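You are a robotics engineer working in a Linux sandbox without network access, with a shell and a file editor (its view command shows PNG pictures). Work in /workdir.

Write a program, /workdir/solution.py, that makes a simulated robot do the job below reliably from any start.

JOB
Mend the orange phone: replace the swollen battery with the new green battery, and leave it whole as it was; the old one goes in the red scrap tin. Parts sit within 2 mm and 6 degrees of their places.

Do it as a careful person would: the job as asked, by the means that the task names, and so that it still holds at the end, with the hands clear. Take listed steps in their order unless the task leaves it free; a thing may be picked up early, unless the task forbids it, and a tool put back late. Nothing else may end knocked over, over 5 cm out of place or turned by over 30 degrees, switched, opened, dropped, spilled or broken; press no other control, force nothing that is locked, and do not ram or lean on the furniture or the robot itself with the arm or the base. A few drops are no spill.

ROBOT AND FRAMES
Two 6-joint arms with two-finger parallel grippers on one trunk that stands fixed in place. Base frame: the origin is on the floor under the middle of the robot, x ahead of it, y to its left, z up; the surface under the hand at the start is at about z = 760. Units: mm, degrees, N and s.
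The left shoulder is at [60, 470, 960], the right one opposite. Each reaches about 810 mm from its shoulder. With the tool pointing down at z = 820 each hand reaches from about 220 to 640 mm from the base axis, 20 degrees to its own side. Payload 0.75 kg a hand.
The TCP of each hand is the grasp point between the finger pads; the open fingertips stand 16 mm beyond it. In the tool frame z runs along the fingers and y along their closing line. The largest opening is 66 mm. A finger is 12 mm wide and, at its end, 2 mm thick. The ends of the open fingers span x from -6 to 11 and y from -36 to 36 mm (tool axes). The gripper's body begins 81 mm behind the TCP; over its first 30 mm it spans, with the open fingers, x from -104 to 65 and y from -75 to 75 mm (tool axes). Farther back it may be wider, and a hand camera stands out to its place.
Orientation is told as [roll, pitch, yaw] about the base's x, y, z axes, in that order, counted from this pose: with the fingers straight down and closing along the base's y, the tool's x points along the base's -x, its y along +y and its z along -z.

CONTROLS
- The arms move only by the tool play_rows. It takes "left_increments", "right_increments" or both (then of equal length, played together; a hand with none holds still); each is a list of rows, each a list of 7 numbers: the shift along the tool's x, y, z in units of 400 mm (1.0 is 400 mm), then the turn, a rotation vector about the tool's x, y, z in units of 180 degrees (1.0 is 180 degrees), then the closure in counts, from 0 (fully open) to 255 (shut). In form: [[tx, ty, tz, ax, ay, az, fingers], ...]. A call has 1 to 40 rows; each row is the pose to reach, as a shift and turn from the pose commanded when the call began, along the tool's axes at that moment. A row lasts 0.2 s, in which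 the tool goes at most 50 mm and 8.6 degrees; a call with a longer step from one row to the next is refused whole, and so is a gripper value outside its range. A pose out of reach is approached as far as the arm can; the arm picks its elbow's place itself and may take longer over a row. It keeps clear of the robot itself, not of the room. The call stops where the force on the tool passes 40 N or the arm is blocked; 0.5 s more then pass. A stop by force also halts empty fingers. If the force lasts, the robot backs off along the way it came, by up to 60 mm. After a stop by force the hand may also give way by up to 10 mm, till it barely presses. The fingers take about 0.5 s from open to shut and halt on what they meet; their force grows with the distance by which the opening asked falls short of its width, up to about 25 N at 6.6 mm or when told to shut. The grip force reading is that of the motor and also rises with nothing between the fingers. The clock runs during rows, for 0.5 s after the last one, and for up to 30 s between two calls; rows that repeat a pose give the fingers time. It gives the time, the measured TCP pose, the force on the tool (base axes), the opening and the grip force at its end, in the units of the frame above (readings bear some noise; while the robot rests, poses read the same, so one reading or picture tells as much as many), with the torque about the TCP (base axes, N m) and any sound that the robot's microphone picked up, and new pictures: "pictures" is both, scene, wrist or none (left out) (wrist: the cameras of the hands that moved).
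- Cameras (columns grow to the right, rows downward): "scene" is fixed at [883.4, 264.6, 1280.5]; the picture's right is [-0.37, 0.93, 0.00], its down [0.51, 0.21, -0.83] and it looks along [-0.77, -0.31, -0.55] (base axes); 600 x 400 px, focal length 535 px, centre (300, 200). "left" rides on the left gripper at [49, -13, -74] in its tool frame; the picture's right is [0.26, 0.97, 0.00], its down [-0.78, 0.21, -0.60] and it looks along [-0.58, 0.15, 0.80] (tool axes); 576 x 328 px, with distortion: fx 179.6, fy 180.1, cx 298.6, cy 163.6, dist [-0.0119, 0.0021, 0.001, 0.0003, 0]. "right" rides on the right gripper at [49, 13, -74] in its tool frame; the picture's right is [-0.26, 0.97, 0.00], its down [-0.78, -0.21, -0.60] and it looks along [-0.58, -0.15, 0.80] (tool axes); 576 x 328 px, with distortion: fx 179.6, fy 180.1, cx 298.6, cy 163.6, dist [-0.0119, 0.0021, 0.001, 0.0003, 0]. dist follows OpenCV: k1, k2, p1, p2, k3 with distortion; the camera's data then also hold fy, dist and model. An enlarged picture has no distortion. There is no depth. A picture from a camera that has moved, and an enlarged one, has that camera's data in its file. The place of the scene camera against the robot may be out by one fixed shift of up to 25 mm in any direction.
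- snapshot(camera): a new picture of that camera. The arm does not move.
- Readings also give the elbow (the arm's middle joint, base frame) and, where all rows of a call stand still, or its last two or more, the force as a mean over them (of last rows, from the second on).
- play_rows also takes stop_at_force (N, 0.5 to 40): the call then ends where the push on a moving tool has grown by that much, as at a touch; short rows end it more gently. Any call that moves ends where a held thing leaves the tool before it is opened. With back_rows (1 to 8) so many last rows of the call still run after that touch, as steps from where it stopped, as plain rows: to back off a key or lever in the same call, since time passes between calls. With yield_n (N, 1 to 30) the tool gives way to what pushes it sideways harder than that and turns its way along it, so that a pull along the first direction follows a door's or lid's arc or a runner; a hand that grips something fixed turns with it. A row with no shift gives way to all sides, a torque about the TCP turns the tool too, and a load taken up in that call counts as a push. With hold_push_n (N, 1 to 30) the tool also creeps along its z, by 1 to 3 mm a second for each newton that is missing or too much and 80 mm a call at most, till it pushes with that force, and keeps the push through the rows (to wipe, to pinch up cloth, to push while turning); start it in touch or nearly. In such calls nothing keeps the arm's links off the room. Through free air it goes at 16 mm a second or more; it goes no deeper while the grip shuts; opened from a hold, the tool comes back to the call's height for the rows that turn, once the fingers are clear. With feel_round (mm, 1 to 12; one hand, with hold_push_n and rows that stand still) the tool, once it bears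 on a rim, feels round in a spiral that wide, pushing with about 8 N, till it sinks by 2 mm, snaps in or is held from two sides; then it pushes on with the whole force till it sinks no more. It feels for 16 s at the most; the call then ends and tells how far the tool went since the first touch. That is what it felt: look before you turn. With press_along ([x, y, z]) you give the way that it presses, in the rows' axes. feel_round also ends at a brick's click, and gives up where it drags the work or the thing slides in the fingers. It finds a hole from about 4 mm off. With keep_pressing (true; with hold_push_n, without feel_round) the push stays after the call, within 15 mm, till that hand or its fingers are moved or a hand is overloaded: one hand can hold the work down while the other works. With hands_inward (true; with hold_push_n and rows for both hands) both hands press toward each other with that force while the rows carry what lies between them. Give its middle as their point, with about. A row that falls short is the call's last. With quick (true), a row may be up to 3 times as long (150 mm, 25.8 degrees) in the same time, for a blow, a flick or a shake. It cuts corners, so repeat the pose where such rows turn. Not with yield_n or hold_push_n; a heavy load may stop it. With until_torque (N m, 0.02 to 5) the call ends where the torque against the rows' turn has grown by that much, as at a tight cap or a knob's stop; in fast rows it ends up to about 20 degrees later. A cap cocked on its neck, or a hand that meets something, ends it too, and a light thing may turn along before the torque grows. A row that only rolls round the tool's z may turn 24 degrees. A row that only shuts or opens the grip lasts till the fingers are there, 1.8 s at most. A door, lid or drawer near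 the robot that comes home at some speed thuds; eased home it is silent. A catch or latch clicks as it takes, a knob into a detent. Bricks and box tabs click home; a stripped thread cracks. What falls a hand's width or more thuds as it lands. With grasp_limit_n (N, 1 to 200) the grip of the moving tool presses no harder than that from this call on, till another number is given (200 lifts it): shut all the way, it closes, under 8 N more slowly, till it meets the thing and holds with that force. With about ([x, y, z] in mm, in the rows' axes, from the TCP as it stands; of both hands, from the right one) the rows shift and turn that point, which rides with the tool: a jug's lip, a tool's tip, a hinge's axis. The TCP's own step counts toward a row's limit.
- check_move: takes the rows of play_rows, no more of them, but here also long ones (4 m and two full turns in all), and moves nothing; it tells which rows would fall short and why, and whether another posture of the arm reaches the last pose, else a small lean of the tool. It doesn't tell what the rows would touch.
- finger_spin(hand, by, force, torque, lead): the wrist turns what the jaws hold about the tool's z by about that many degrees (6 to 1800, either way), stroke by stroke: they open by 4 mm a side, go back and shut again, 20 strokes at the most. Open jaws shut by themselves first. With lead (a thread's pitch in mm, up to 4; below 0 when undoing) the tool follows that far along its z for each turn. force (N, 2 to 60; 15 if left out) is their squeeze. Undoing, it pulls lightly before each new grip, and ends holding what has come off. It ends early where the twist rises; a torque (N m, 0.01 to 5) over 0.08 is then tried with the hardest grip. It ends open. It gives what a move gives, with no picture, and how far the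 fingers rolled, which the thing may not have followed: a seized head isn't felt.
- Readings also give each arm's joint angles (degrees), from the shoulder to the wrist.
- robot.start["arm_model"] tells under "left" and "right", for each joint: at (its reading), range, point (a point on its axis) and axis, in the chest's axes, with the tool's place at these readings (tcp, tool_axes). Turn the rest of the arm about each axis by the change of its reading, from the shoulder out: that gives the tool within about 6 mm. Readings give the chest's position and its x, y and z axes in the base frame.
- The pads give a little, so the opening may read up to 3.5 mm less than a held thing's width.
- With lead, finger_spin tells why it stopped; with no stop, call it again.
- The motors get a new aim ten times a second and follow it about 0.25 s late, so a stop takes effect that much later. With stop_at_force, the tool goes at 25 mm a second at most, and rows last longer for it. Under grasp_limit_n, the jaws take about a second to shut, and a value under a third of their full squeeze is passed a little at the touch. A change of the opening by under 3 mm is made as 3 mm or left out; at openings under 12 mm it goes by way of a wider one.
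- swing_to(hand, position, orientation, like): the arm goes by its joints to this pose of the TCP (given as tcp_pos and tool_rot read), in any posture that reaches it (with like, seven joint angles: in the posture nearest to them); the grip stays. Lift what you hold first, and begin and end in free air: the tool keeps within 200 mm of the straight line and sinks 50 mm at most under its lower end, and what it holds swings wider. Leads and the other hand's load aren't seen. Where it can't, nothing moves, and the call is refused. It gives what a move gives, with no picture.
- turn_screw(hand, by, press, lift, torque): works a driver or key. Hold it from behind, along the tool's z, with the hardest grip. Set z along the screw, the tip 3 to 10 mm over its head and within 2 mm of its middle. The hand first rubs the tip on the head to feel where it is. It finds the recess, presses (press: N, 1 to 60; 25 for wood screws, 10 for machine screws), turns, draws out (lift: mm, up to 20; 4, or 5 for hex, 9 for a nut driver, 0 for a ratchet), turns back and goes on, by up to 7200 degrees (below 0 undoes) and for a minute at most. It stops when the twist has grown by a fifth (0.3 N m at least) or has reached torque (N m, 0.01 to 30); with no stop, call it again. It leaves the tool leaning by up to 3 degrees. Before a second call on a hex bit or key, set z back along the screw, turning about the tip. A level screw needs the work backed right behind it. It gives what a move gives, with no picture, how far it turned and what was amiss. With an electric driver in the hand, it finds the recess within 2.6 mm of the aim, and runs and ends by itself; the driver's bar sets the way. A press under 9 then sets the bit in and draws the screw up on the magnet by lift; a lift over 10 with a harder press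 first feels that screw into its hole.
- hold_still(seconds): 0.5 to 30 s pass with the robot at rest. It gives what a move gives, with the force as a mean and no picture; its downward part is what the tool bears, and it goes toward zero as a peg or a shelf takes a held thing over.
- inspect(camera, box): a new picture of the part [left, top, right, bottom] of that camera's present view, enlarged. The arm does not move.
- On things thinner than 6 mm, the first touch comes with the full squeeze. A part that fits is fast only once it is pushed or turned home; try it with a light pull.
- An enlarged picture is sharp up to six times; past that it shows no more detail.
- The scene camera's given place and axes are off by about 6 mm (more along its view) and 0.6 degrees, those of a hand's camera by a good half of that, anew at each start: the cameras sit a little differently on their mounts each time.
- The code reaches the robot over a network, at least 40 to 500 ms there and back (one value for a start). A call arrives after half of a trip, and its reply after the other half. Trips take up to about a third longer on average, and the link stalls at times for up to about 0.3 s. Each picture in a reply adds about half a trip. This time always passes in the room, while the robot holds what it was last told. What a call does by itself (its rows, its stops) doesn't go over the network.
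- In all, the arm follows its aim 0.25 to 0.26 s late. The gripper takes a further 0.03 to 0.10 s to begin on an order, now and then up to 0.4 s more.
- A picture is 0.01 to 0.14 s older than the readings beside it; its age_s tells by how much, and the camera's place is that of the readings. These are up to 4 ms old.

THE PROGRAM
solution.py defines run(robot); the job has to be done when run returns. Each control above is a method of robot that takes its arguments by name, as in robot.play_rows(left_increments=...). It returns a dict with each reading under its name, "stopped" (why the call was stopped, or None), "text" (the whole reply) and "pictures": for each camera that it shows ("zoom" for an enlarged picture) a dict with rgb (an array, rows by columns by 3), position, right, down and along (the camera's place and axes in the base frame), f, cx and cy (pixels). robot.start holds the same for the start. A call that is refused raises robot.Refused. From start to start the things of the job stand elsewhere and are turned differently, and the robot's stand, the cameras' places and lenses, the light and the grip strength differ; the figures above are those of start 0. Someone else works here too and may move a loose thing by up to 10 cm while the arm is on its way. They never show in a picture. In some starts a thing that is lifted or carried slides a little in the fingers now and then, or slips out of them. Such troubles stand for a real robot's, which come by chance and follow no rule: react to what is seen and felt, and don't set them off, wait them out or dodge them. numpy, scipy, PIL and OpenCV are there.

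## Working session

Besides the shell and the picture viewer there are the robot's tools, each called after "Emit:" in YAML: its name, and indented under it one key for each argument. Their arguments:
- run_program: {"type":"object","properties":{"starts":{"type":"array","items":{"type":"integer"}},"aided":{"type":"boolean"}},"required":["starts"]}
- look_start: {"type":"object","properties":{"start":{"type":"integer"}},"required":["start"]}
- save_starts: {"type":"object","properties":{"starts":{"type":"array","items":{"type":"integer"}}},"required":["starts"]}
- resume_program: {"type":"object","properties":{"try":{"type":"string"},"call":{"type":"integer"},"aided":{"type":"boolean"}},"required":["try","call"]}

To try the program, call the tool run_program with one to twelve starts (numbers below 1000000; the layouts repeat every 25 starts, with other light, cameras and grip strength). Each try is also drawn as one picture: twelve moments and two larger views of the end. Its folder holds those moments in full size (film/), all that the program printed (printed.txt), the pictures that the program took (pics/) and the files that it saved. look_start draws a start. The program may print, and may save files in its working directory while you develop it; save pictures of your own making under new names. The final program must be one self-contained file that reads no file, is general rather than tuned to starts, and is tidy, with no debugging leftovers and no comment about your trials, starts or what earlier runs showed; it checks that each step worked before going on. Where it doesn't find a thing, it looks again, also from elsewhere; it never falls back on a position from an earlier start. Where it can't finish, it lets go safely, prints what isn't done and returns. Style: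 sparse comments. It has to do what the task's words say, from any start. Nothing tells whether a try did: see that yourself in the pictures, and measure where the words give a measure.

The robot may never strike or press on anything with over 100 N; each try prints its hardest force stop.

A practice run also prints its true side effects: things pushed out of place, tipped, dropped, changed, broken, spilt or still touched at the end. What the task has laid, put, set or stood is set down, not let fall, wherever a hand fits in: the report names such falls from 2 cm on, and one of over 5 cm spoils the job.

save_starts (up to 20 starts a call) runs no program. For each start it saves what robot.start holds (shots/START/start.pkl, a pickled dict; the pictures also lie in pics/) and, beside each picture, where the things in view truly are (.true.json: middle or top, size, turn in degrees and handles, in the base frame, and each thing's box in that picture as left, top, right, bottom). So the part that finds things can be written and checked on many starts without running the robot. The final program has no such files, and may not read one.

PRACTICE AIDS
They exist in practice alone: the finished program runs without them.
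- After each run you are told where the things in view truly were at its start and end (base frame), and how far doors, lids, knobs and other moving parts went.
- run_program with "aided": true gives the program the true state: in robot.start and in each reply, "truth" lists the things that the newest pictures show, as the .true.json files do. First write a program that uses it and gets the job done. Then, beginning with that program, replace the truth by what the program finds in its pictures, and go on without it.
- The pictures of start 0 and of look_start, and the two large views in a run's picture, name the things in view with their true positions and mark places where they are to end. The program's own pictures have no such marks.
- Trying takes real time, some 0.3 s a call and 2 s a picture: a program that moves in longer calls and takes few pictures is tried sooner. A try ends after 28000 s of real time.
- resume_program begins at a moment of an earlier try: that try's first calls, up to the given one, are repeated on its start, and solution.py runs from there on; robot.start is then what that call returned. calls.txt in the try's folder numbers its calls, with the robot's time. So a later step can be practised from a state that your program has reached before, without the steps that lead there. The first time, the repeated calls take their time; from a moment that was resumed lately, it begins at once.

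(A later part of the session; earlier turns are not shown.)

```bash
cd /workdir && cat src/see.py; cat src/dev.py; cat final.sh mk.sh
```

```text
ORANGE, RED, GREEN, GREY, DARK = range(5)
CELL = 2.0


def rise(x, low, high):
    return np.clip((x - low) / (high - low), 0, 1)


def square(n):
    return np.ones((n, n), np.uint8)


def sample(image, uv, outside=None):
    flat = uv.reshape(len(uv), -1, 2).astype(np.float32)
    border = dict(borderMode=cv2.BORDER_REPLICATE) if outside is None else dict(borderValue=outside)
    return cv2.remap(image, flat, None, cv2.INTER_LINEAR, **border).reshape(uv.shape[:-1] + image.shape[2:])


class Picture:
    """For each colour, a picture holds how likely a pixel has it and a shade that falls at its edges."""

    def __init__(s, data):
        s.data = data
        s.rgb = data['rgb'].astype(np.float32)
        s.place = frame(upright([data['right'], data['down'], data['along']]), data['position'])
        s.hidden = np.zeros(s.rgb.shape[:2], np.float32)
        r, g, b = cv2.split(cv2.GaussianBlur(s.rgb, (0, 0), 0.8))
        total = r + g + b + 30
        redness, yellowness = (r - g) / total, (g - b) / total
        warm = rise(redness - 0.45 * yellowness, 0.055, 0.085)
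        hue = rise(yellowness / np.maximum(redness, 0.01), 0.2, 0.35)
        light = total / total[total > total.mean()].mean()
        lit, bright = rise(light, 0.25, 0.4), rise(light, 0.35, 0.65)
        s.likely = [warm * hue * lit, warm * (1 - hue), rise(-redness, 0.01, 0.04) * lit,
                    bright * rise(np.abs(redness) + yellowness, 0.11, 0.07), 1 - bright]
        around = cv2.GaussianBlur(total, (0, 0), 4) + 30
        shade = 6 * (r - g) / around
        s.paleness = np.log((b + 15) / (np.maximum(r, g) + 15))
        s.shades = [shade, shade - 3 * (g - b) / around, -shade, 10 * (b - 0.55 * r) / around, -np.sqrt(total / 100)]

    def pixels(s, P):
        d = s.data
        C = apply(inv(s.place), P)
        x, y = (C[..., i] / np.maximum(C[..., 2], 1) for i in (0, 1))
        if 'dist' in d:
            k1, k2, p1, p2, k3 = d['dist']
            r = np.minimum(x * x + y * y, 5)
            x, y = x * k + 2 * p1 * x * y + p2 * (r + 2 * x * x), y * k + p1 * (r + 2 * y * y) + 2 * p2 * x * y
        return np.stack([d['cx'] - 0.5 + d['f'] * x, d['cy'] - 0.5 + d.get('fy', d['f']) * y], -1)

    def hide(s, P):
        """Marks what lies behind the convex body with these corners."""
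        hull = cv2.convexHull(np.clip(s.pixels(P), -5000, 5000).astype(np.int32))
        cv2.fillConvexPoly(s.hidden, hull, 1)

    def shows(s, uv):
        return sample(s.hidden, uv, outside=1) < 0.01


def outline(u0, u1, half, r0=0.0, r1=0.0, step=1.5):
    """Points and outward normals round a rectangle with corner radii r0 at u0 and r1 at u1."""
    out = []
    for u, r, s in ((u0, r0, -1), (u1, r1, 1)):
        out += [(u, v, s, 0) for v in np.arange(-half + r + step / 2, half - r, step)]
        for t in (-1, 1):
            for a in np.arange(step / 2, r * np.pi / 2, step) / max(r, 1e-6):
                nu, nv = s * np.cos(a), t * np.sin(a)
                out.append((u - s * r + r * nu, t * (half - r) + r * nv, nu, nv))
    for t in (-1, 1):
        out += [(u, t * half, 0, t) for u in np.arange(u0 + r0 + step / 2, u1 - r1, step)]
    return np.array(out, float)


def walls(points, low, high, colour):
    """Edges of an upright wall: its foot where it faces the camera, its top where it doesn't."""
    u = points[:, 0]
    return np.c_[points, low + 0 * u, high + 0 * u, colour + 0 * u]


def prism(*parts):
    E = np.vstack(parts)

    def edges(eye):
        near = ((eye[:2] - E[:, :2]) * E[:, 2:4]).sum(1) > 0
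        N = np.c_[E[:, 2:4], np.zeros(len(E))]
        return np.c_[E[:, :2], np.where(near, E[:, 4], E[:, 5])], N, np.cross(N, (0, 0, 1.0)), E[:, 6].astype(int)
    return edges


def finger_edges(opening):
    P, N, D = [], [], []
    for s in (-1, 1):
        y = s * opening / 2
        for start, along, normal in (((5, y, 0), (-10, 0, 0), (0, 0, 1)),
                                     ((-5, y, 0), (-3.7, s * 0.95, -12), (-1, 0, 0.3)),
                                     ((5, y + s * 1.7, 0), (2.44, s * 5.2, -12), (0, s, 0.65))):
            P.append(start + np.linspace(0.12, 0.88, 16)[:, None] * along)
            N.append(np.tile(normal, (16, 1)))
            D.append(np.tile(along, (16, 1)) / 12)
    return lambda eye: (np.vstack(P), np.vstack(N).astype(float), np.vstack(D), np.full(96, DARK))


def finger_corners(opening, side, depths=(0, 75)):
    return np.array([(x, side * (opening / 2 + y), 0.5 - d) for d in depths
                     for x in (-5.5 - 0.31 * d, 5.5 + 0.2 * d) for y in (0.08 * d - 0.5, 2.2 + 0.43 * d)])


def area(u0, u1, half, weight):
    P = lattice(np.arange(u0 + 0.5, u1), np.arange(0.5 - half, half))
    return np.c_[P, np.full(len(P), weight / len(P))]


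def ring(u0, u1, half, weight):
    P = np.vstack([outline(u0 - d, u1 + d, half + d, step=1)[:, :2] for d in range(3, 10)])
    return np.c_[P, np.full(len(P), -weight / len(P))]


def patch(u0, u1, half, weight=1.0):
    """Weighted points that favour a colour inside a rectangle and its absence round it."""
    return np.vstack([area(u0, u1, half, weight), ring(u0, u1, half, weight)])


def between(u, low, high):
    return (u > low) & (u < high)


class Kind:
    """A thing's box, patches of colour and edges; if it looks the same turned about a middle, a spot may tell."""

    def __init__(s, u0, u1, half, top, patches=None, edges=None, middle=None, spot=None, face=None):
        s.low, s.high = np.array([u0, -half, 0.0]), np.array([u1, half, top])
        s.top = top
        s.corners = lattice(*zip(s.low - 0.7, s.high + 0.7))
        s.sole = lattice(np.linspace(u0, u1, 9), np.linspace(-half, half, 5), (0,))
        s.patches, s.edges, s.middle, s.spot, s.face = patches, edges, middle, spot, face or top

    def span(s, grip):
        """The size along the closing line of a grip."""
        return round(np.abs(grip[:3, 1]) @ (s.high - s.low))


def skirt(points, top):
    return walls(points, np.where(between(points[:, 0], -42, -18), top, top - 5), top, ORANGE)


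SHELL = outline(-56, 56, 24, 9, 9)
LENS = walls(outline(39.4, 48.6, 4.6, 4.6, 4.6) * (1, 1, -1, -1), 14.1, 14.1, ORANGE)
HEAD = np.vstack([walls(SHELL[SHELL[:, 0] > 26], 6.5, 14, ORANGE), LENS])
TAIL = skirt(SHELL[SHELL[:, 0] < 26], 14)


def shut_phone(door):
    turn = door[:2, :2].T
    tail = np.c_[TAIL[:, :2] @ turn + door[:2, 3], TAIL[:, 2:4] @ turn, TAIL[:, 4:]]
    return Kind(-56, 56, 24, 14, {ORANGE: patch(-56, 56, 24)}, prism(HEAD, tail), 0, (41, 47, 3))


def open_phone():
    cap, body = outline(26.3, 56, 24, 0, 9), SHELL[SHELL[:, 0] < 24]
    patches = {ORANGE: patch(26, 56, 24, 0.6), DARK: np.vstack([area(-54, -38, 22, 0.4), ring(-56, 56, 24, 0.4)])}
    edges = prism(HEAD, walls(cap[cap[:, 2] < 0] * (1, 1, -1, -1), 14, 14, DARK),
                  walls(body, 0, np.where(between(body[:, 0], -27, 7), 6.5, 9), DARK))
    return Kind(-56, 56, 24, 14, patches, edges, face=12)


def battery(colour, spot, *marks):
    """A battery with its label up, and the same with its blank back up."""
    label = outline(-26.5, 22.4, 17)
    front = prism(walls(label, np.where(label[:, 2] > 0, 5.2, 0), 5.2, colour), *marks)
    back = prism(walls(outline(-26.5, 26.5, 17), 0, 5.2, colour))
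    return (Kind(-26.5, 26.5, 17, 5.2, {colour: patch(-26.5, 22.4, 17, 1.25)}, front, -2, spot),
            Kind(-26.5, 26.5, 17, 5.2, {colour: patch(-26.5, 26.5, 17, 1.25)}, back, 0))


STICKER = walls(outline(-23.25, -14.85, 12.15) * (1, 1, -1, -1), 5.2, 5.2, GREEN)
SHUT, OPEN = shut_phone(np.eye(4)), open_phone()
DOOR = Kind(-56, 25.8, 24, 5, {ORANGE: patch(-56, 25.8, 24)}, prism(skirt(outline(-56, 25.8, 24, 9, 0), 5)), -15, (-48, -42, 6))
NEW, NEW_BACK = battery(GREEN, (-23, -16, 10), STICKER)
OLD, OLD_BACK = battery(GREY, None)
TIN = Kind(-55, 55, 45, 22, {RED: patch(-55, 55, 45)}, prism(walls(outline(-54.2, 54.2, 44.2, 7.5, 7.5, 2), 5, 22, RED)), 0, face=18)
REST = Kind(-40, 40, 30, 16)


def search(pic, kind, near, reach):
    """Level poses whose patches suit the picture, with their scores: the best by another pose, then the best in reach."""
    span = np.arange(-reach - 80, reach + 80.1, CELL)
    P = near[:3, 3] + lattice(span, span, (kind.face,)).reshape(len(span), -1, 3)
    uv = pic.pixels(P)
    shown = pic.shows(uv)
    maps = {c: np.where(shown, sample(pic.likely[c], uv), 0.3).astype(np.float32) for c in kind.patches}
    away = np.hypot(*np.meshgrid(span, span))
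    close, far = [], []
    for turn in range(-180, 180, 5) if kind.middle is None else range(-90, 90, 5):
        yaw = heading(near) + turn
        score = np.where(away > reach, -9, -away / 4000)
        for colour, points in kind.patches.items():
            kernel = np.zeros((91, 91), np.float32)
            cells = np.round(points[:, :2] @ pose(yaw=yaw)[:2, :2].T / CELL + 45).astype(int)
            np.add.at(kernel, tuple(cells.T), points[:, 2])
            score += cv2.filter2D(maps[colour], -1, kernel)
        for found, part in [(far, score)] + [(close, np.where(away < 16, score, -9))] * (abs(turn) <= 10):
            found.append((part.max(), pose(*P.reshape(-1, 3)[part.argmax(), :2], near[2, 3], yaw=yaw)))
    best = [max(close, key=lambda f: f[0])]
    for score, T in sorted(far, key=lambda f: -f[0]):
        if len(best) < 5 and all(score > other or moved(T, kept, 15, 25) for other, kept in best):
            best.append((score, T))
    return best


def facing(pic, T, kind, like):
    """The pose or the same end for end: whichever has the pale spot in its place, else the one more like another."""
    def evidence(A):
        def paleness(points):
            return sample(pic.paleness, pic.pixels(apply(A, np.c_[points[:, :2], np.full(len(points), kind.top)]))).mean()

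        likeness = 0.015 * A[:3, 0] @ like[:3, 0]
        if kind.spot is None:
            return likeness
        return likeness + paleness(area(*kind.spot, 1)) - paleness(outline(*np.add(kind.spot, (-3, 3, 3))))

    return T if kind.middle is None else max(T, T @ pose(2 * kind.middle, yaw=180), key=evidence)


def printed(pic, T):
    """Whether the upper face of a battery bears print."""
    uv = pic.pixels(apply(T, lattice(np.arange(-22, 22, 0.4), np.arange(-12, 12, 0.4), (NEW.top,)).reshape(-1, 60, 3)))
    grey = cv2.blur(sample(pic.rgb, uv).sum(-1) + 30, (2, 2))
    ink = cv2.morphologyEx(grey, cv2.MORPH_CLOSE, square(9)) > 1.2 * grey
    return bool((ink & pic.shows(uv)).mean() > 0.03)


def normals(pic, T, P, N, D):
    uv = pic.pixels(apply(T, P))
    t = pic.pixels(apply(T, P + 0.05 * D)) - uv
    n = np.c_[t[:, 1], -t[:, 0]] / (np.linalg.norm(t, axis=1)[:, None] + 1e-9)
    return uv, n * np.sign(((pic.pixels(apply(T, P + 0.05 * N)) - uv) * n).sum(1))[:, None]


def shades_at(pic, colour, uv, blur=0):
    out = np.zeros(uv.shape[:-1])
    for c in np.unique(colour):
        shade = cv2.GaussianBlur(pic.shades[c], (0, 0), blur) if blur else pic.shades[c]
        out[colour == c] = sample(shade, uv[colour == c])
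    return out


def best_shift(pic, T, edges, shifts, gap):
    """The pose shifted so that the strongest steps of colour fall on its edges."""
    P, N, D, colour = edges(apply(inv(T), pic.place[:3, 3]))
    n = gap * normals(pic, T, P, N, D)[1][:, None]
    uv = pic.pixels(apply(T, P[:, None] + shifts))
    step = shades_at(pic, colour, uv - n, gap / 2) - shades_at(pic, colour, uv + n, gap / 2)
    return T @ frame(p=shifts[(np.clip(step, -0.7, 0.7) * pic.shows(uv - n) * pic.shows(uv + n)).sum(0).argmax()])


def halfway(pic, uv, n):
    """How far along n the colour is half way from one side's to the other's."""
    offset = np.zeros(len(uv))
    for _ in range(2):
        c = sample(pic.rgb, uv[:, None] + (offset[:, None] + np.arange(-3, 3.1, 0.5))[..., None] * n[:, None])
        inner, outer = c[:, :2].mean(1), c[:, -2:].mean(1)
        share = np.einsum('ijk,ik->ij', c[:, 2:-2] - outer[:, None], inner - outer) / (((inner - outer) ** 2).sum(1)[:, None] + 1)
        offset = np.clip(offset + (np.clip(share, -0.2, 1.2).mean(1) - 0.5) * 4.5, -2, 2)
    return offset


def fit(pic, T, edges, radii, sigma):
    """Draws a thing's edges onto those of the picture. Gives the pose and the share of edges found."""
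    prior = T
    for radius in radii:
        P, N, D, colour = edges(apply(inv(T), pic.place[:3, 3]))
        uv, n = normals(pic, T, P, N, D)
        shown = pic.shows(uv + 2 * n) & pic.shows(uv - 2 * n)
        if shown.sum() < 30:
            return T, 0.0
        s = np.arange(-radius - 1, radius + 1.01, 0.5)
        line = uv[:, None] + s[None, :, None] * n[:, None]
        profile, clear = shades_at(pic, colour, line), pic.shows(line)
        step = (profile[:, :-4] - profile[:, 4:]) * clear[:, :-4] * clear[:, 4:]
        k = np.clip(step.argmax(1), 1, step.shape[1] - 2)
        a, b, c = (step[np.arange(len(k)), k + j] for j in (-1, 0, 1))
        ok = shown & (b >= a) & (b >= c) & (b > 0.07)
        target = (uv * n).sum(1) + s[k + 2] + halfway(pic, uv + s[k + 2, None] * n, n)
        for turn in range(5):
            at = (pic.pixels(apply(T, P)) * n).sum(1)
            J = np.stack([(pic.pixels(apply(T @ delta(e * 0.01), P)) * n).sum(1) - at for e in np.eye(6)], 1) / 0.01
            scale = max(0.5, radius / (2 + 2 * turn))
            w = ok * np.clip(b / 0.25, 0, 1) / (1 + ((target - at) / scale) ** 2) ** 2
            hold = np.diag((4 * scale / np.asarray(sigma, float)) ** 2)
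            T = T @ delta(np.linalg.solve(J.T @ (J * w[:, None]) + hold, J.T @ (w * (target - at)) + hold @ undelta(inv(T) @ prior)))
    pic.last = dict(uv=uv, ok=ok, shown=shown, res=target - at, P=P, b=b)  #DEV
    return T, (ok & (np.abs(target - at) < 1.5)).sum() / shown.sum()


def track(pic, guesses, kind, turns):
    """Fits a thing that lies within a centimetre and about these angles of one of the guessed poses."""
    sigma, span = (50, 50, 50, *turns), np.arange(-10, 10.1)
    fits = []
    for T in guesses:
        fits.append(fit(pic, T, kind.edges, (10, 6, 3, 2), sigma))
        if fits[-1][1] < 0.9:
            shifted = best_shift(pic, T, kind.edges, lattice(span, span, (0,)), 4)
            fits.append(fit(pic, shifted, kind.edges, (8, 5, 3, 2), sigma))
    return max(fits, key=lambda result: result[1])


def gauge(pic, T):
    """Fits the shut phone's cap and door each by itself. Gives its pose, the door's offset and the share of edges found."""
    offset, flat = np.eye(4), (50, 50, 0.001, 0.001, 0.001, 20)
    for radii in [(16, 10, 6, 3, 2)] + [(6, 3, 2)] * 5:
        cap, door = fit(pic, T, prism(HEAD), radii, flat)[0], fit(pic, T @ offset, prism(TAIL), radii, flat)[0]
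        offset = inv(cap) @ door
        T, share = fit(pic, cap, shut_phone(offset).edges, radii, (50, 50, 50, 15, 15, 20))
    return T, offset, share


def find(pic, kind, near, reach, tilt=3):
    """The pose of a thing that lies within reach of another pose, or None."""
    found, sigma = [], (20, 20, 10, tilt, tilt, 10)
    for score, T in search(pic, kind, near, reach):
        if score > 0.25:
            T = facing(pic, fit(pic, T, kind.edges, (6, 4, 3), sigma)[0], kind, near)
            T, share = fit(pic, T, kind.edges, (4, 3), sigma)
            if share > 0.4 and score + share > 1.1:
                found.append((score + share, T))
                found[-1] += (score, share)  #DEV
    pic.found = np.round([f[2:] for f in sorted(found, key=lambda f: -f[0])], 2).tolist()  #DEV
    if found: fit(pic, max(found, key=lambda f: f[0])[1], kind.edges, (3,), sigma)  #DEV
    return max(found, key=lambda f: f[0])[1] if found else None

import pickle, glob, os
np.set_printoptions(suppress=True, precision=1, linewidth=200)
MOVES = []
VERBOSE = [False]

import builtins
def print(*a, quiet=False):
    with open('log.txt', 'a') as f:
        builtins.print(*a, file=f)
    if not quiet and str(a[0]).startswith(('Trouble', 'Done', 'Not done')):
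        builtins.print(*a)

def note(*a):
    print('  ', *[round(float(x), 2) if isinstance(x, float) else ' '.join(str(x).split()) for x in a])

def rel(T):
    return np.r_[T[:3, 3], Rotation.from_matrix(T[:3, :3]).as_euler('xyz', degrees=True)]

def reltip(T):
    return rel(T @ DOWN)

def log(rig, part, reply):
    extra = [l for l in reply['text'].split('\n') if not l.startswith(('left_', 'right_', 'time_s', 'chest', 'stops so')) and 'joints allow' not in l]
    for h in part:
        MOVES.append((h.side, h.q.copy(), h.aim.copy(), h.force.copy(), len(part[h])))
        if VERBOSE[0] or extra:
            print(f"#{rig.robot.n} t{reply['time_s']} {h.side} at", h.T[:3, 3], 'lag', error(h.T, h.command)[:3], 'F', h.force, 'q', h.q, 'aim', h.aim - h.q, 'open', h.opening, extra or '')

SHORT = {'orange phone': 'phone', 'orange battery door': 'door', 'swollen battery': 'old', 'new green battery': 'new', 'red scrap tin': 'tin', 'battery rest': 'rest'}

class Counted:
    def __init__(s, robot, n=0):
        s._r, s.n, s.start, s.Refused = robot, n, robot.start, robot.Refused
        s.truth = {}
        s.keep(robot.start)
    def keep(s, r):
        s.t = r.get('time_s', getattr(s, 't', 0))
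        for t in r.get('truth', []):
            if t['name'] in SHORT and 'centre' in t:
                s.truth[SHORT[t['name']]] = t
        s.seen = [SHORT[t['name']] for t in r.get('truth', []) if t['name'] in SHORT and 'centre' in t]
    def __getattr__(s, k):
        f = getattr(s._r, k)
        def g(*a, **kw):
            s.n += 1
            r = f(*a, **kw)
            s.keep(r)
            return r
        return g
    def show(s, *names):
        print('   truth:', ' | '.join(f"{n} {[int(x) for x in t['centre']]} y{t['yaw'] + 90:.0f} t{t['tilt']}" for n, t in s.truth.items() if n in (names or ('phone', 'door', 'old', 'new'))))
    def true(s, name):
        t = s.truth[name]
        T = pose(*t['centre'][:2], t['foot_top_z'][0], yaw=t['yaw'] + 90)
        return T @ pose(15) if name == 'door' else T

class Saver(pickle.Pickler):
    def persistent_id(s, o):
        if isinstance(o, Kind):
            return next((k for k in 'OPEN DOOR NEW OLD TIN REST NEW_BACK OLD_BACK'.split() if globals()[k] is o), 'SHUT')
        return 'robot' if isinstance(o, Counted) else None
    def reducer_override(s, o):
        if isinstance(o, Picture):
            return Picture, (o.data,), dict(place=o.place)
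        if isinstance(o, type) and o.__name__ in globals() and globals()[o.__name__] is o and o.__module__ == Rig.__module__:
            return eval, (f'__import__("builtins").SOL["{o.__name__}"]',)
        return NotImplemented

def save(name, robot, state):
    with open(name + '.pkl', 'wb') as f:
        pickle.dump((robot.n, robot.truth), f)
        Saver(f).dump(state)
    print('CHECKPOINT', name, robot.n)

def load(robot, run, name):
    builtins.SOL = globals()
    with open(sorted(glob.glob(f'/workdir/runs/{run}*'))[-1] + f'/{name}.pkl', 'rb') as f:
        n, truth = pickle.load(f)
        robot = Counted(robot, n)
        robot.truth = {**truth, **robot.truth}
        u = pickle.Unpickler(f)
        u.persistent_load = lambda k: robot if k == 'robot' else globals()[k]
        return robot, u.load()

def draw(pic, name, z=1.5):
    im = cv2.resize(pic.rgb[..., ::-1].astype(np.uint8), None, fx=z, fy=z, interpolation=cv2.INTER_CUBIC)
    L = getattr(pic, 'last', None)
    if L:
        for p, o, sh, r in zip(L['uv'], L['ok'], L['shown'], L['res']):
            c = (255, 0, 0) if not sh else (0, 255, 0) if o and abs(r) < 0.6 else (0, 255, 255) if o and abs(r) < 1.2 else (0, 0, 255)
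            cv2.circle(im, tuple(int(x) for x in np.clip((p + 0.5) * z, -9999, 9999)), 1, c, -1)
    cv2.imwrite(name + '.jpg', im)



def seen(job, hand, pic, thing, T, share, what):
    n = job.robot.n
    key = {'swollen battery': 'old', 'new battery': 'new'}.get(thing.name, thing.name)
    side = hand.side if hand else ''
    share = np.round(share, 2).tolist()
    if T is None:
        note(f'#{n}', side, what, key, 'NOT FOUND', share)
    elif hand:
        note(f'#{n}', side, what, key, 'at', rel(T), 'tip', reltip(inv(T) @ hand.T), share)
    elif moved(T, thing.T):
        note(f'#{n}', what, key, 'MOVED to', rel(T), 'from', rel(thing.T), share)
    if hand:
        draw(pic, f'fit{n:03d}_{key}_{what}', 1)
    kind = next((k for k in 'OPEN DOOR NEW OLD TIN REST NEW_BACK OLD_BACK'.split() if globals()[k] is thing.kind), 'SHUT')
    with open('looks.pkl', 'ab') as f:
        pickle.dump(dict(n=n, side=side, what=what, kind=kind, place=pic.place, hidden=cv2.imencode('.png', pic.hidden.astype(np.uint8))[1],
                         expected=thing.T, T=T, share=share, truth={k: dict(v) for k, v in job.robot.truth.items()}, hand=hand and hand.T), f)

def troubled(job):
    print(f'   at call {job.robot.n}', [(h.side, h.T[:3, 3], h.opening, h.force) for h in job.hands])
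    if job.robot.truth: job.robot.show()

def begin(job, name):
    print(f'== {name}  (call {job.robot.n}, t {job.robot.t})')
    if job.robot.truth: job.robot.show()
    save('step' + name.split()[0] + name.split()[-1], job.robot, job)
cat src/geo.py src/see.py src/arm.py src/bench.py src/plan.py src/job.py | grep -v '#DEV$' | python3 -c "
import sys,re
t=sys.stdin.read()
t=re.sub(r'\n{4,}','\n\n\n',t)
t=re.sub(r'([^\n])\n\n(class |def |[A-Z_]+ = )',r'\1\n\n\n\2',t) if 0 else t
open('solution.py','w').write(t)"
python3 -m py_compile solution.py && python3 dev/names.py solution.py; wc solution.py
cat src/geo.py src/see.py src/arm.py src/bench.py src/plan.py src/dev.py src/job.py $(for a in "$@"; do echo src/$a.py; done) > solution.py
python3 -m py_compile solution.py
```

```bash
cd /workdir && grep -n "==\|Trouble\|fetch" runs/069_start148/log.txt | head -60; ls runs/069_start148 | head -20; ls runs/069_start148 | wc -l; ls runs/069_start148/pics | tail -30
```

```text
1:== find the things  (call 0, t 0.0)
10:== take off the door  (call 15, t 30.2)
14:   fetch phone left [0. 0. 2.5 0. 0. 0. ] 0.29
55:== put the swollen battery in the tin  (call 116, t 168.3)
94:Trouble: injected flip of the swollen battery
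101:   fetch swollen battery left [ 0. 0. 2.5 0. 10. 180. ] 0.39
120:== fit the new battery  (call 243, t 352.0)
123:   fetch new battery right [ 0. 0. 2.5 0. -10. 0. ] 0.31
151:Trouble: the fingers do not get to the new battery
154:   fetch new battery right [ 0. 0. 2.5 0. 10. 0. ] 0.0
182:Trouble: the fingers do not get to the new battery
185:   fetch new battery right [0. 0. 1.6 0. 0. 0. ] 0.13
213:Trouble: the fingers do not get to the new battery
216:   fetch new battery right [ 0. 0. 3.3 0. 20. 0. ] 0.27
262:Trouble: the fingers do not get to the new battery
265:   fetch new battery right [ 0. 0. 2.5 0. 10. 180. ] 0.31
302:Trouble: the fingers do not get to the new battery
305:   fetch new battery right [ 0. 0. 2.5 0. 10. 0. ] 0.41
342:Trouble: the fingers do not get to the new battery
345:   fetch new battery right [ 0. 0. 1.6 0. 0. 180. ] 0.43
382:Trouble: the fingers do not get to the new battery
385:   fetch new battery right [0. 0. 1.6 0. 0. 0. ] 0.5
422:Trouble: the fingers do not get to the new battery
425:   fetch new battery right [ 0. 0. 4.1 0. 30. 0. ] 0.5
453:Trouble: the fingers do not get to the new battery
456:   fetch new battery right [ 0. 0. 3.3 0. 20. 180. ] 0.53
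493:Trouble: the fingers do not get to the new battery
496:   fetch new battery right [ 0. 0. 3.3 0. -20. 0. ] 0.56
533:Trouble: the fingers do not get to the new battery
536:   fetch new battery right [ 0. 0. 3.3 0. 20. 0. ] 0.63
564:Trouble: the fingers do not get to the new battery
calls.txt
film
film.png
fit011_phone_wide.jpg
fit012_phone_zoom.jpg
fit018_phone_wide.jpg
fit019_phone_zoom.jpg
fit021_phone_zoom.jpg
fit029_phone_zoom.jpg
fit033_phone_zoom.jpg
fit035_phone_zoom.jpg
fit038_phone_held.jpg
fit050_phone_wide.jpg
fit051_phone_zoom.jpg
fit054_phone_wide.jpg
fit055_phone_zoom.jpg
fit057_phone_zoom.jpg
fit070_phone_zoom.jpg
fit076_phone_zoom.jpg
fit078_phone_zoom.jpg
285
944_zoom.json
944_zoom.png
947_zoom.json
947_zoom.png
951_zoom.json
951_zoom.png
955_zoom.json
955_zoom.png
960_zoom.json
960_zoom.png
966_zoom.json
966_zoom.png
971_scene.json
971_scene.png
973_right.json
973_right.png
974_zoom.json
974_zoom.png
977_zoom.json
977_zoom.png
979_zoom.json
979_zoom.png
981_zoom.json
981_zoom.png
984_zoom.json
984_zoom.png
996_right.json
996_right.png
997_zoom.json
997_zoom.png
```

```bash
cd /workdir && sed -n 118,185p runs/069_start148/log.txt; ls runs/069_start148 | grep "fit2[5-9]"; cat dev/mj.py
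```

```text
   #242 left zoom tin at [455.6 224.9 758.7 -0.2 -0.3 84.9] tip [ -0.2 0.6 58.5 -0.6 10.4 -60.1] 0.98
   scrapped -10.89 2.78
== fit the new battery  (call 243, t 352.0)
   truth: phone [423, 64, 767] y259 t0 | new [479, -75, 779] y15 t0 | door [503, 52, 762] y258 t0 | old [458, 224, 768] y204 t178
CHECKPOINT stepfitbattery 243
   fetch new battery right [ 0. 0. 2.5 0. -10. 0. ] 0.31
   #246 right wide new at [477.5 -63.8 773. 0.1 -0.2 16.9] tip [ -3.5 -12.3 51.4 0. -9.6 -1.5] [[0.63, 0.84]]
   #247 right zoom new at [476.9 -64. 773. 0.3 -1.2 16.9] tip [ -1.9 -12.1 51.6 -0.2 -8.7 -1.5] 0.8
   right settled 1 [-1.3 -1.5 -1.7] [-0.5 0.1 -0. ] F [-1.7 -0.9 1. ]
   #250 right zoom new at [476. -64.3 774.6 0.6 -0.8 17.8] tip [ -0.6 -1.4 8. -0.7 -10.2 -0.8] 0.92
   right settled 3 [ 0.1 0. -0.6] [ 0. -0.1 -0.2] F [ 0.1 0.2 -1.4]
   #254 right zoom new at [476. -65. 774.5 1.1 -0.6 17.8] tip [ 0.3 0.7 1.9 -0.5 -10.3 -0.1] 0.93
   #256 right zoom new at [475.5 -64.3 774.8 1.5 -0.4 17.9] tip [ 0.4 0.1 1.6 -1. -10.5 0.1] 0.9
   #259 right held new at [ 451.4 -188.1 800.6 -1.3 -0.8 107.4] tip [ 0.3 0.1 1.8 -0.1 -10.4 0. ] 0.98
   right lowered 5 [ 0.8 -0.7 8. 0.1 0. -0.4] F [-4.1 -1.8 6.3]
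   #270 right wide new at [ 450.7 -188.8 756.1 0.2 -0.2 107. ] tip [ 2.5 -0.2 64.2 -0.5 -11.2 0.6] [[1.08, 0.99]]
   #271 right zoom new at [ 450.8 -189. 755.4 0.3 -0.6 107.1] tip [ 3.1 -0.2 64.8 -0.6 -10.8 0.5] 1.0
   #274 right wide new at [ 452.8 -181.8 756.8 -0.1 0.5 107.7] tip [14.8 6.1 45.9 0.4 32.5 -0.2] [[1.0, 0.98]]
   #275 right zoom new at [ 452.7 -181.9 756.4 0.1 0.7 107.9] tip [14.7 6. 46.3 0.3 32.2 -0.5] 0.94
   right settled 1 [ 1.6 -0.1 -1.6] [0.3 0.1 0.2] F [-2.2 -1.6 0.8]
   #278 right zoom new at [ 453.4 -182.2 756.4 -0. 0.5 108.3] tip [22. 0.3 9.6 0.1 32.9 -0.1] 0.89
   right settled 1 [0.8 0.5 2.7] [-0.5 0.3 0.4] F [-3.9 -1. 9.7]
   #281 right zoom new at [ 453.8 -183.1 755.8 0. 0.3 108.2] tip [21.8 0.6 7.2 0.5 33.5 0.7] 0.89
   narrowed 40.9
   right settled 2 [ 3.7 -0.3 3.4] [ 0.4 -0.1 0.8] F [-3.9 0.2 7.7]
   #287 right zoom new at [ 453.7 -183.1 755.8 -0. 0.2 108.4] tip [23.7 -0.5 7.3 -0.5 32.9 0.2] 0.9
   narrowed 36.7
   right settled 0 [ 4.4 -0.2 3.2] [ 0.1 -0.1 0.5] F [ 0.7 3.8 11.2]
   #291 right zoom new at [ 453.8 -182.6 755.9 0.1 0. 108.3] tip [24. 0.1 7.1 -0.4 33.1 0.6] 0.92
   narrowed 35.9
   right settled 1 [ 4.1 -0.3 3.1] [ 0.3 -0.3 0.8] F [0.1 1. 7.8]
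   #296 right zoom new at [ 453.7 -183.1 756. 0.1 -0.2 108.3] tip [24.6 -0.5 6.9 -0.3 33.1 0.5] 0.91
   narrowed 35.9
Trouble: the fingers do not get to the new battery
   at call 298 [('left', array([301.7, 218.7, 964.3]), 65.7, array([ 2.5, -2.1,  0.1])), ('right', array([ 446.9, -159.2,  763.5]), 35.9, array([-1.4, -1.8, -0.6]))]
   truth: phone [423, 64, 767] y259 t0 | new [479, -75, 779] y15 t0 | door [503, 52, 762] y258 t0 | old [458, 224, 768] y204 t178
   fetch new battery right [ 0. 0. 2.5 0. 10. 0. ] 0.0
   #303 right wide new at [ 452.3 -185.1 758.6 0.2 -0.5 106.9] tip [ 3.1 -2.7 45.7 0.1 10.1 1.6] [[1.07, 0.99], [0.76, 0.52], [0.76, 0.51]]
   #304 right zoom new at [ 452.3 -184.9 757.5 0.8 -1.4 107.3] tip [ 3.6 -2.2 46.7 -0.5 11. 1.1] 0.99
   right settled 1 [ 0.2 1.4 -0.7] [ 0. 0.3 -0. ] F [0.7 0.3 1.7]
   #307 right zoom new at [ 452.4 -185.2 757.3 0.8 -1.9 107.5] tip [ 0.6 1.4 10.7 0.3 10.4 -0.2] 0.97
   right settled 10 [-0.5 0.5 0.1] [-0.1 0. 0.2] F [2.2 1.6 1. ]
   #318 right zoom new at [ 452.2 -185.1 757.3 0.8 -2.2 107.6] tip [-0.6 0.4 2.6 0.1 10.4 0.1] 0.97
   #320 right zoom new at [ 451.7 -184.6 757.2 0.6 -2.3 107.7] tip [-0.5 0.2 2.6 0.1 10.5 0.1] 0.96
   #323 right held new at [ 439.6 -188.7 801.1 -0.2 0.5 137.6] tip [-0.3 0.1 2.1 -0. 9.9 -0. ] 1.0
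   right lowered 7 [ 1.8 1.3 10.5 0.3 -0.4 0. ] F [1.3 1.6 6.7]
   #336 right wide new at [ 441.9 -188.5 759.6 0.3 -0.4 137.4] tip [ 1.5 -0.8 59.3 -1.2 10.3 -0.1] [[1.1, 0.99], [0.77, 0.41], [0.76, 0.41]]
   #337 right zoom new at [ 441.7 -188.4 758.9 0.4 -1.4 137.5] tip [ 2.5 -0.7 60. -1.4 11.3 -0.3] 1.0
   #340 right wide new at [ 440. -181.1 756.3 0.1 -0.3 138. ] tip [14.4 3.9 53.6 -0.5 33.3 -0.9] [[0.87, 0.79]]
   #341 right zoom new at [ 440. -181.4 756.9 0.9 -0.6 138.4] tip [14.9 4.3 52.8 -1.5 33.5 -1.9] 0.72
   right settled 1 [ 0.6 -1.6 0.4] [ 0.1 -0.2 0.2] F [0.8 0.7 0.9]
   #344 right zoom new at [ 441.6 -182.4 756.7 0.8 -0.6 138.4] tip [22.5 -1.3 11.8 -0.2 33.2 0.1] 0.85
   right settled 1 [ 2.1 -0.3 2.7] [-0.5 -0.1 0.2] F [-8.5 -3.5 16.4]
   #347 right zoom new at [ 441.7 -182.5 756.1 0.7 -0.7 138.4] tip [22.4 -0.2 7.2 -0.1 33.3 -0.2] 0.87
   narrowed 40.5
   right settled 0 [ 2.5 -0.3 3.4] [-0.2 -0.4 -0.3] F [-4.6 -0.7 11. ]
   #351 right zoom new at [ 441.7 -182.4 756.3 0.6 -0.7 138.4] tip [22.4 -0.3 7.2 -0.1 33.3 -0.2] 0.85
   narrowed 36.1
   right settled 1 [ 2. -1.2 3. ] [-0.1 -0.2 -0.1] F [-6.1 -1.5 14.2]
   #356 right zoom new at [ 442.3 -182.2 756.3 0.5 -0.7 137.5] tip [22.4 -0.2 7. -0.1 33.3 0.8] 0.89
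   narrowed 36.1
   right settled 0 [ 2.3 -0.5 3.1] [-0.2 -0.2 0.6] F [-5.9 -5.2 7.2]
   #360 right zoom new at [ 442.4 -182.3 756.4 0.3 -0.8 137.3] tip [22.5 -0.5 6.9 -0.1 33. 0.4] 0.86
   narrowed 36.1
Trouble: the fingers do not get to the new battery
   at call 362 [('left', array([301.6, 218.8, 964.3]), 65.7, array([ 2.3, -2.2,  0.2])), ('right', array([ 425.9, -167. ,  763.8]), 36.1, array([-0.3,  0.1, -1.3]))]
   truth: phone [423, 64, 767] y259 t0 | new [479, -75, 779] y15 t0 | door [503, 52, 762] y258 t0 | old [458, 224, 768] y204 t178
   fetch new battery right [0. 0. 1.6 0. 0. 0. ] 0.13
fit250_new_zoom.jpg
fit254_new_zoom.jpg
fit256_new_zoom.jpg
fit259_new_held.jpg
fit270_new_wide.jpg
fit271_new_zoom.jpg
fit274_new_wide.jpg
fit275_new_zoom.jpg
fit278_new_zoom.jpg
fit281_new_zoom.jpg
fit287_new_zoom.jpg
fit291_new_zoom.jpg
fit296_new_zoom.jpg
import sys,cv2,numpy as np,glob,os
# usage: mj.py run cols globs...  (files in the run folder or its pics/)
run=sorted(glob.glob('/workdir/runs/'+sys.argv[1]+'*'))[-1]; cols=int(sys.argv[2])
fs=[]
for g in sys.argv[3:]:
    fs+=sorted(f for f in glob.glob(f'{run}/{g}*')+glob.glob(f'{run}/pics/{g}*')+glob.glob(f'{run}/film/{g}*') if f.endswith(('.png','.jpg')))
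W=1500//cols; H=int(W*328/576)
rows=(len(fs)+cols-1)//cols
m=np.zeros((rows*H,cols*W,3),np.uint8)
for k,f in enumerate(fs):
    i=cv2.imread(f); z=min(W/i.shape[1],H/i.shape[0]); i=cv2.resize(i,(int(i.shape[1]*z),int(i.shape[0]*z)),interpolation=cv2.INTER_AREA)
    y,x=k//cols*H,k%cols*W
    m[y:y+i.shape[0],x:x+i.shape[1]]=i
    cv2.putText(m,os.path.basename(f)[:-4],(x+4,y+14),0,0.5,(0,255,255),1)
cv2.imwrite('/workdir/pics/m.png',m); print(m.shape)
```

View /workdir/runs/069_start148/film.png

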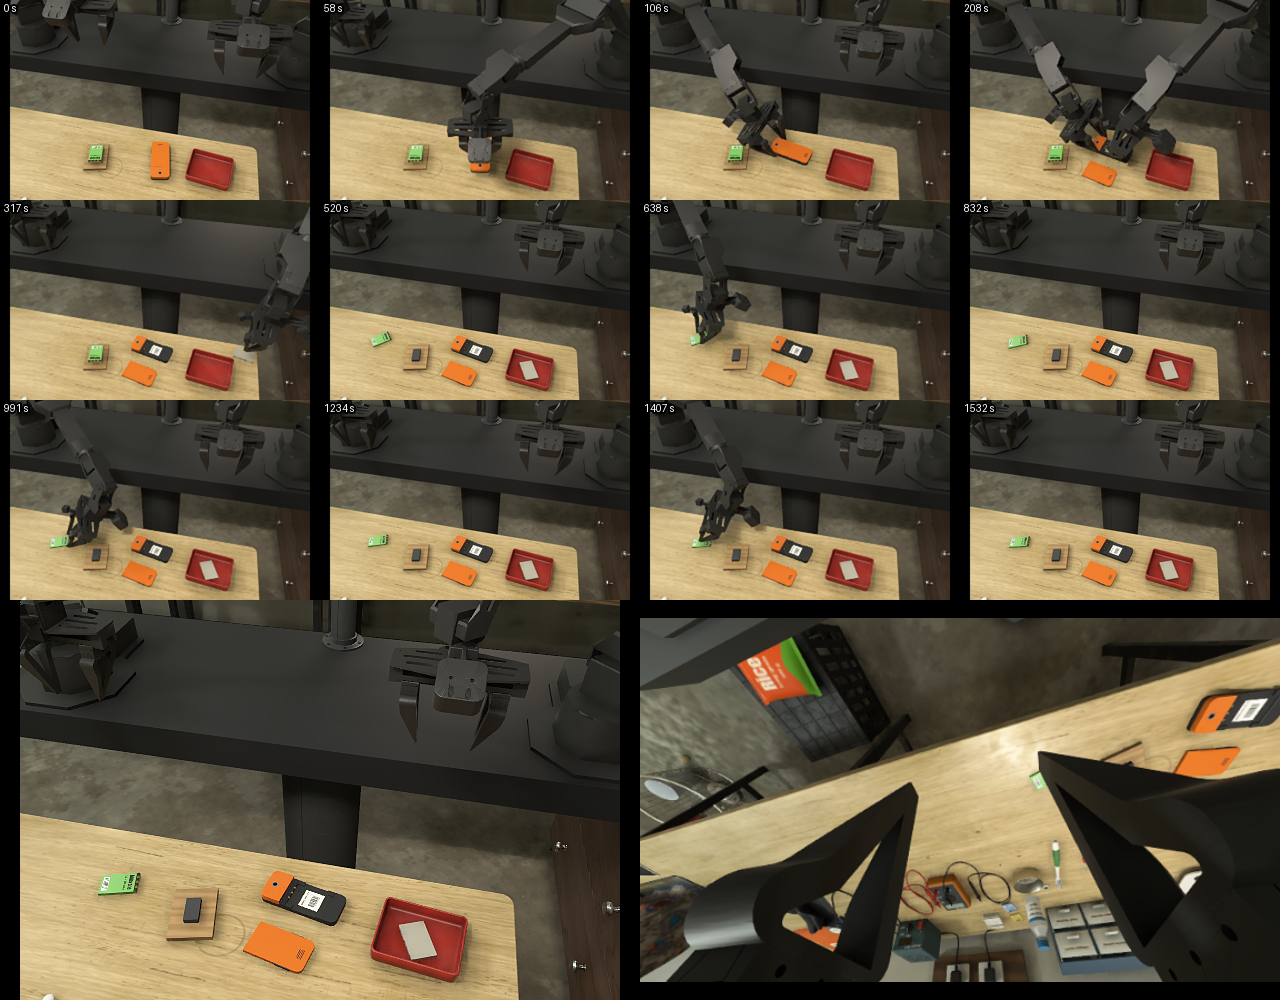

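```bash
cd /workdir && python3 dev/mj.py 069_start148 2 fit271 fit275 fit278 fit281 fit296 fit320 && sed -n 1,9p runs/069_start148/log.txt; grep -n skew runs/069_start148/log.txt
```

```text
(1281, 1500, 3)
== find the things  (call 0, t 0.0)
   truth: phone [454, 95, 767] y11 t0 | new [479, -75, 779] y15 t0 | door [439, 92, 772] y11 t0
CHECKPOINT stepfindthings 0
   left calibration [ 1.6 -2.3 -0.2 -0. -0. 0. ] 0.94
   right calibration [-6.2 1.3 -1.8 0. 0.2 0.1] 1.0
   #11 left wide phone at [449.8 97.2 761. 0.1 2. 12.4] tip [-6. -8.2 61.5 0.1 -1.9 -1.1] [[0.95, 0.88]]
   #12 left zoom phone at [449.7 97.1 761.3 -0.4 2.3 12.3] tip [-6.3 -8.6 61.1 0.6 -2.2 -1. ] 0.96
   left skew [ 0.8 -2.2 -0. ] lift -1.54
   shift [ 2.5 10. 0. ]
8:   left skew [ 0.8 -2.2 -0. ] lift -1.54
17:   left skew [ 1.1 -2.4 -0. ] lift -1.18
29:   left skew [ 0.8 -2.2 -0. ] lift -1.01
32:   right skew [1. 4.2 0. ] lift 1.13
42:   left skew [ 1.3 -2.1 -0. ] lift -3.85
60:   right skew [1.7 3.9 0.1] lift -1.92
```

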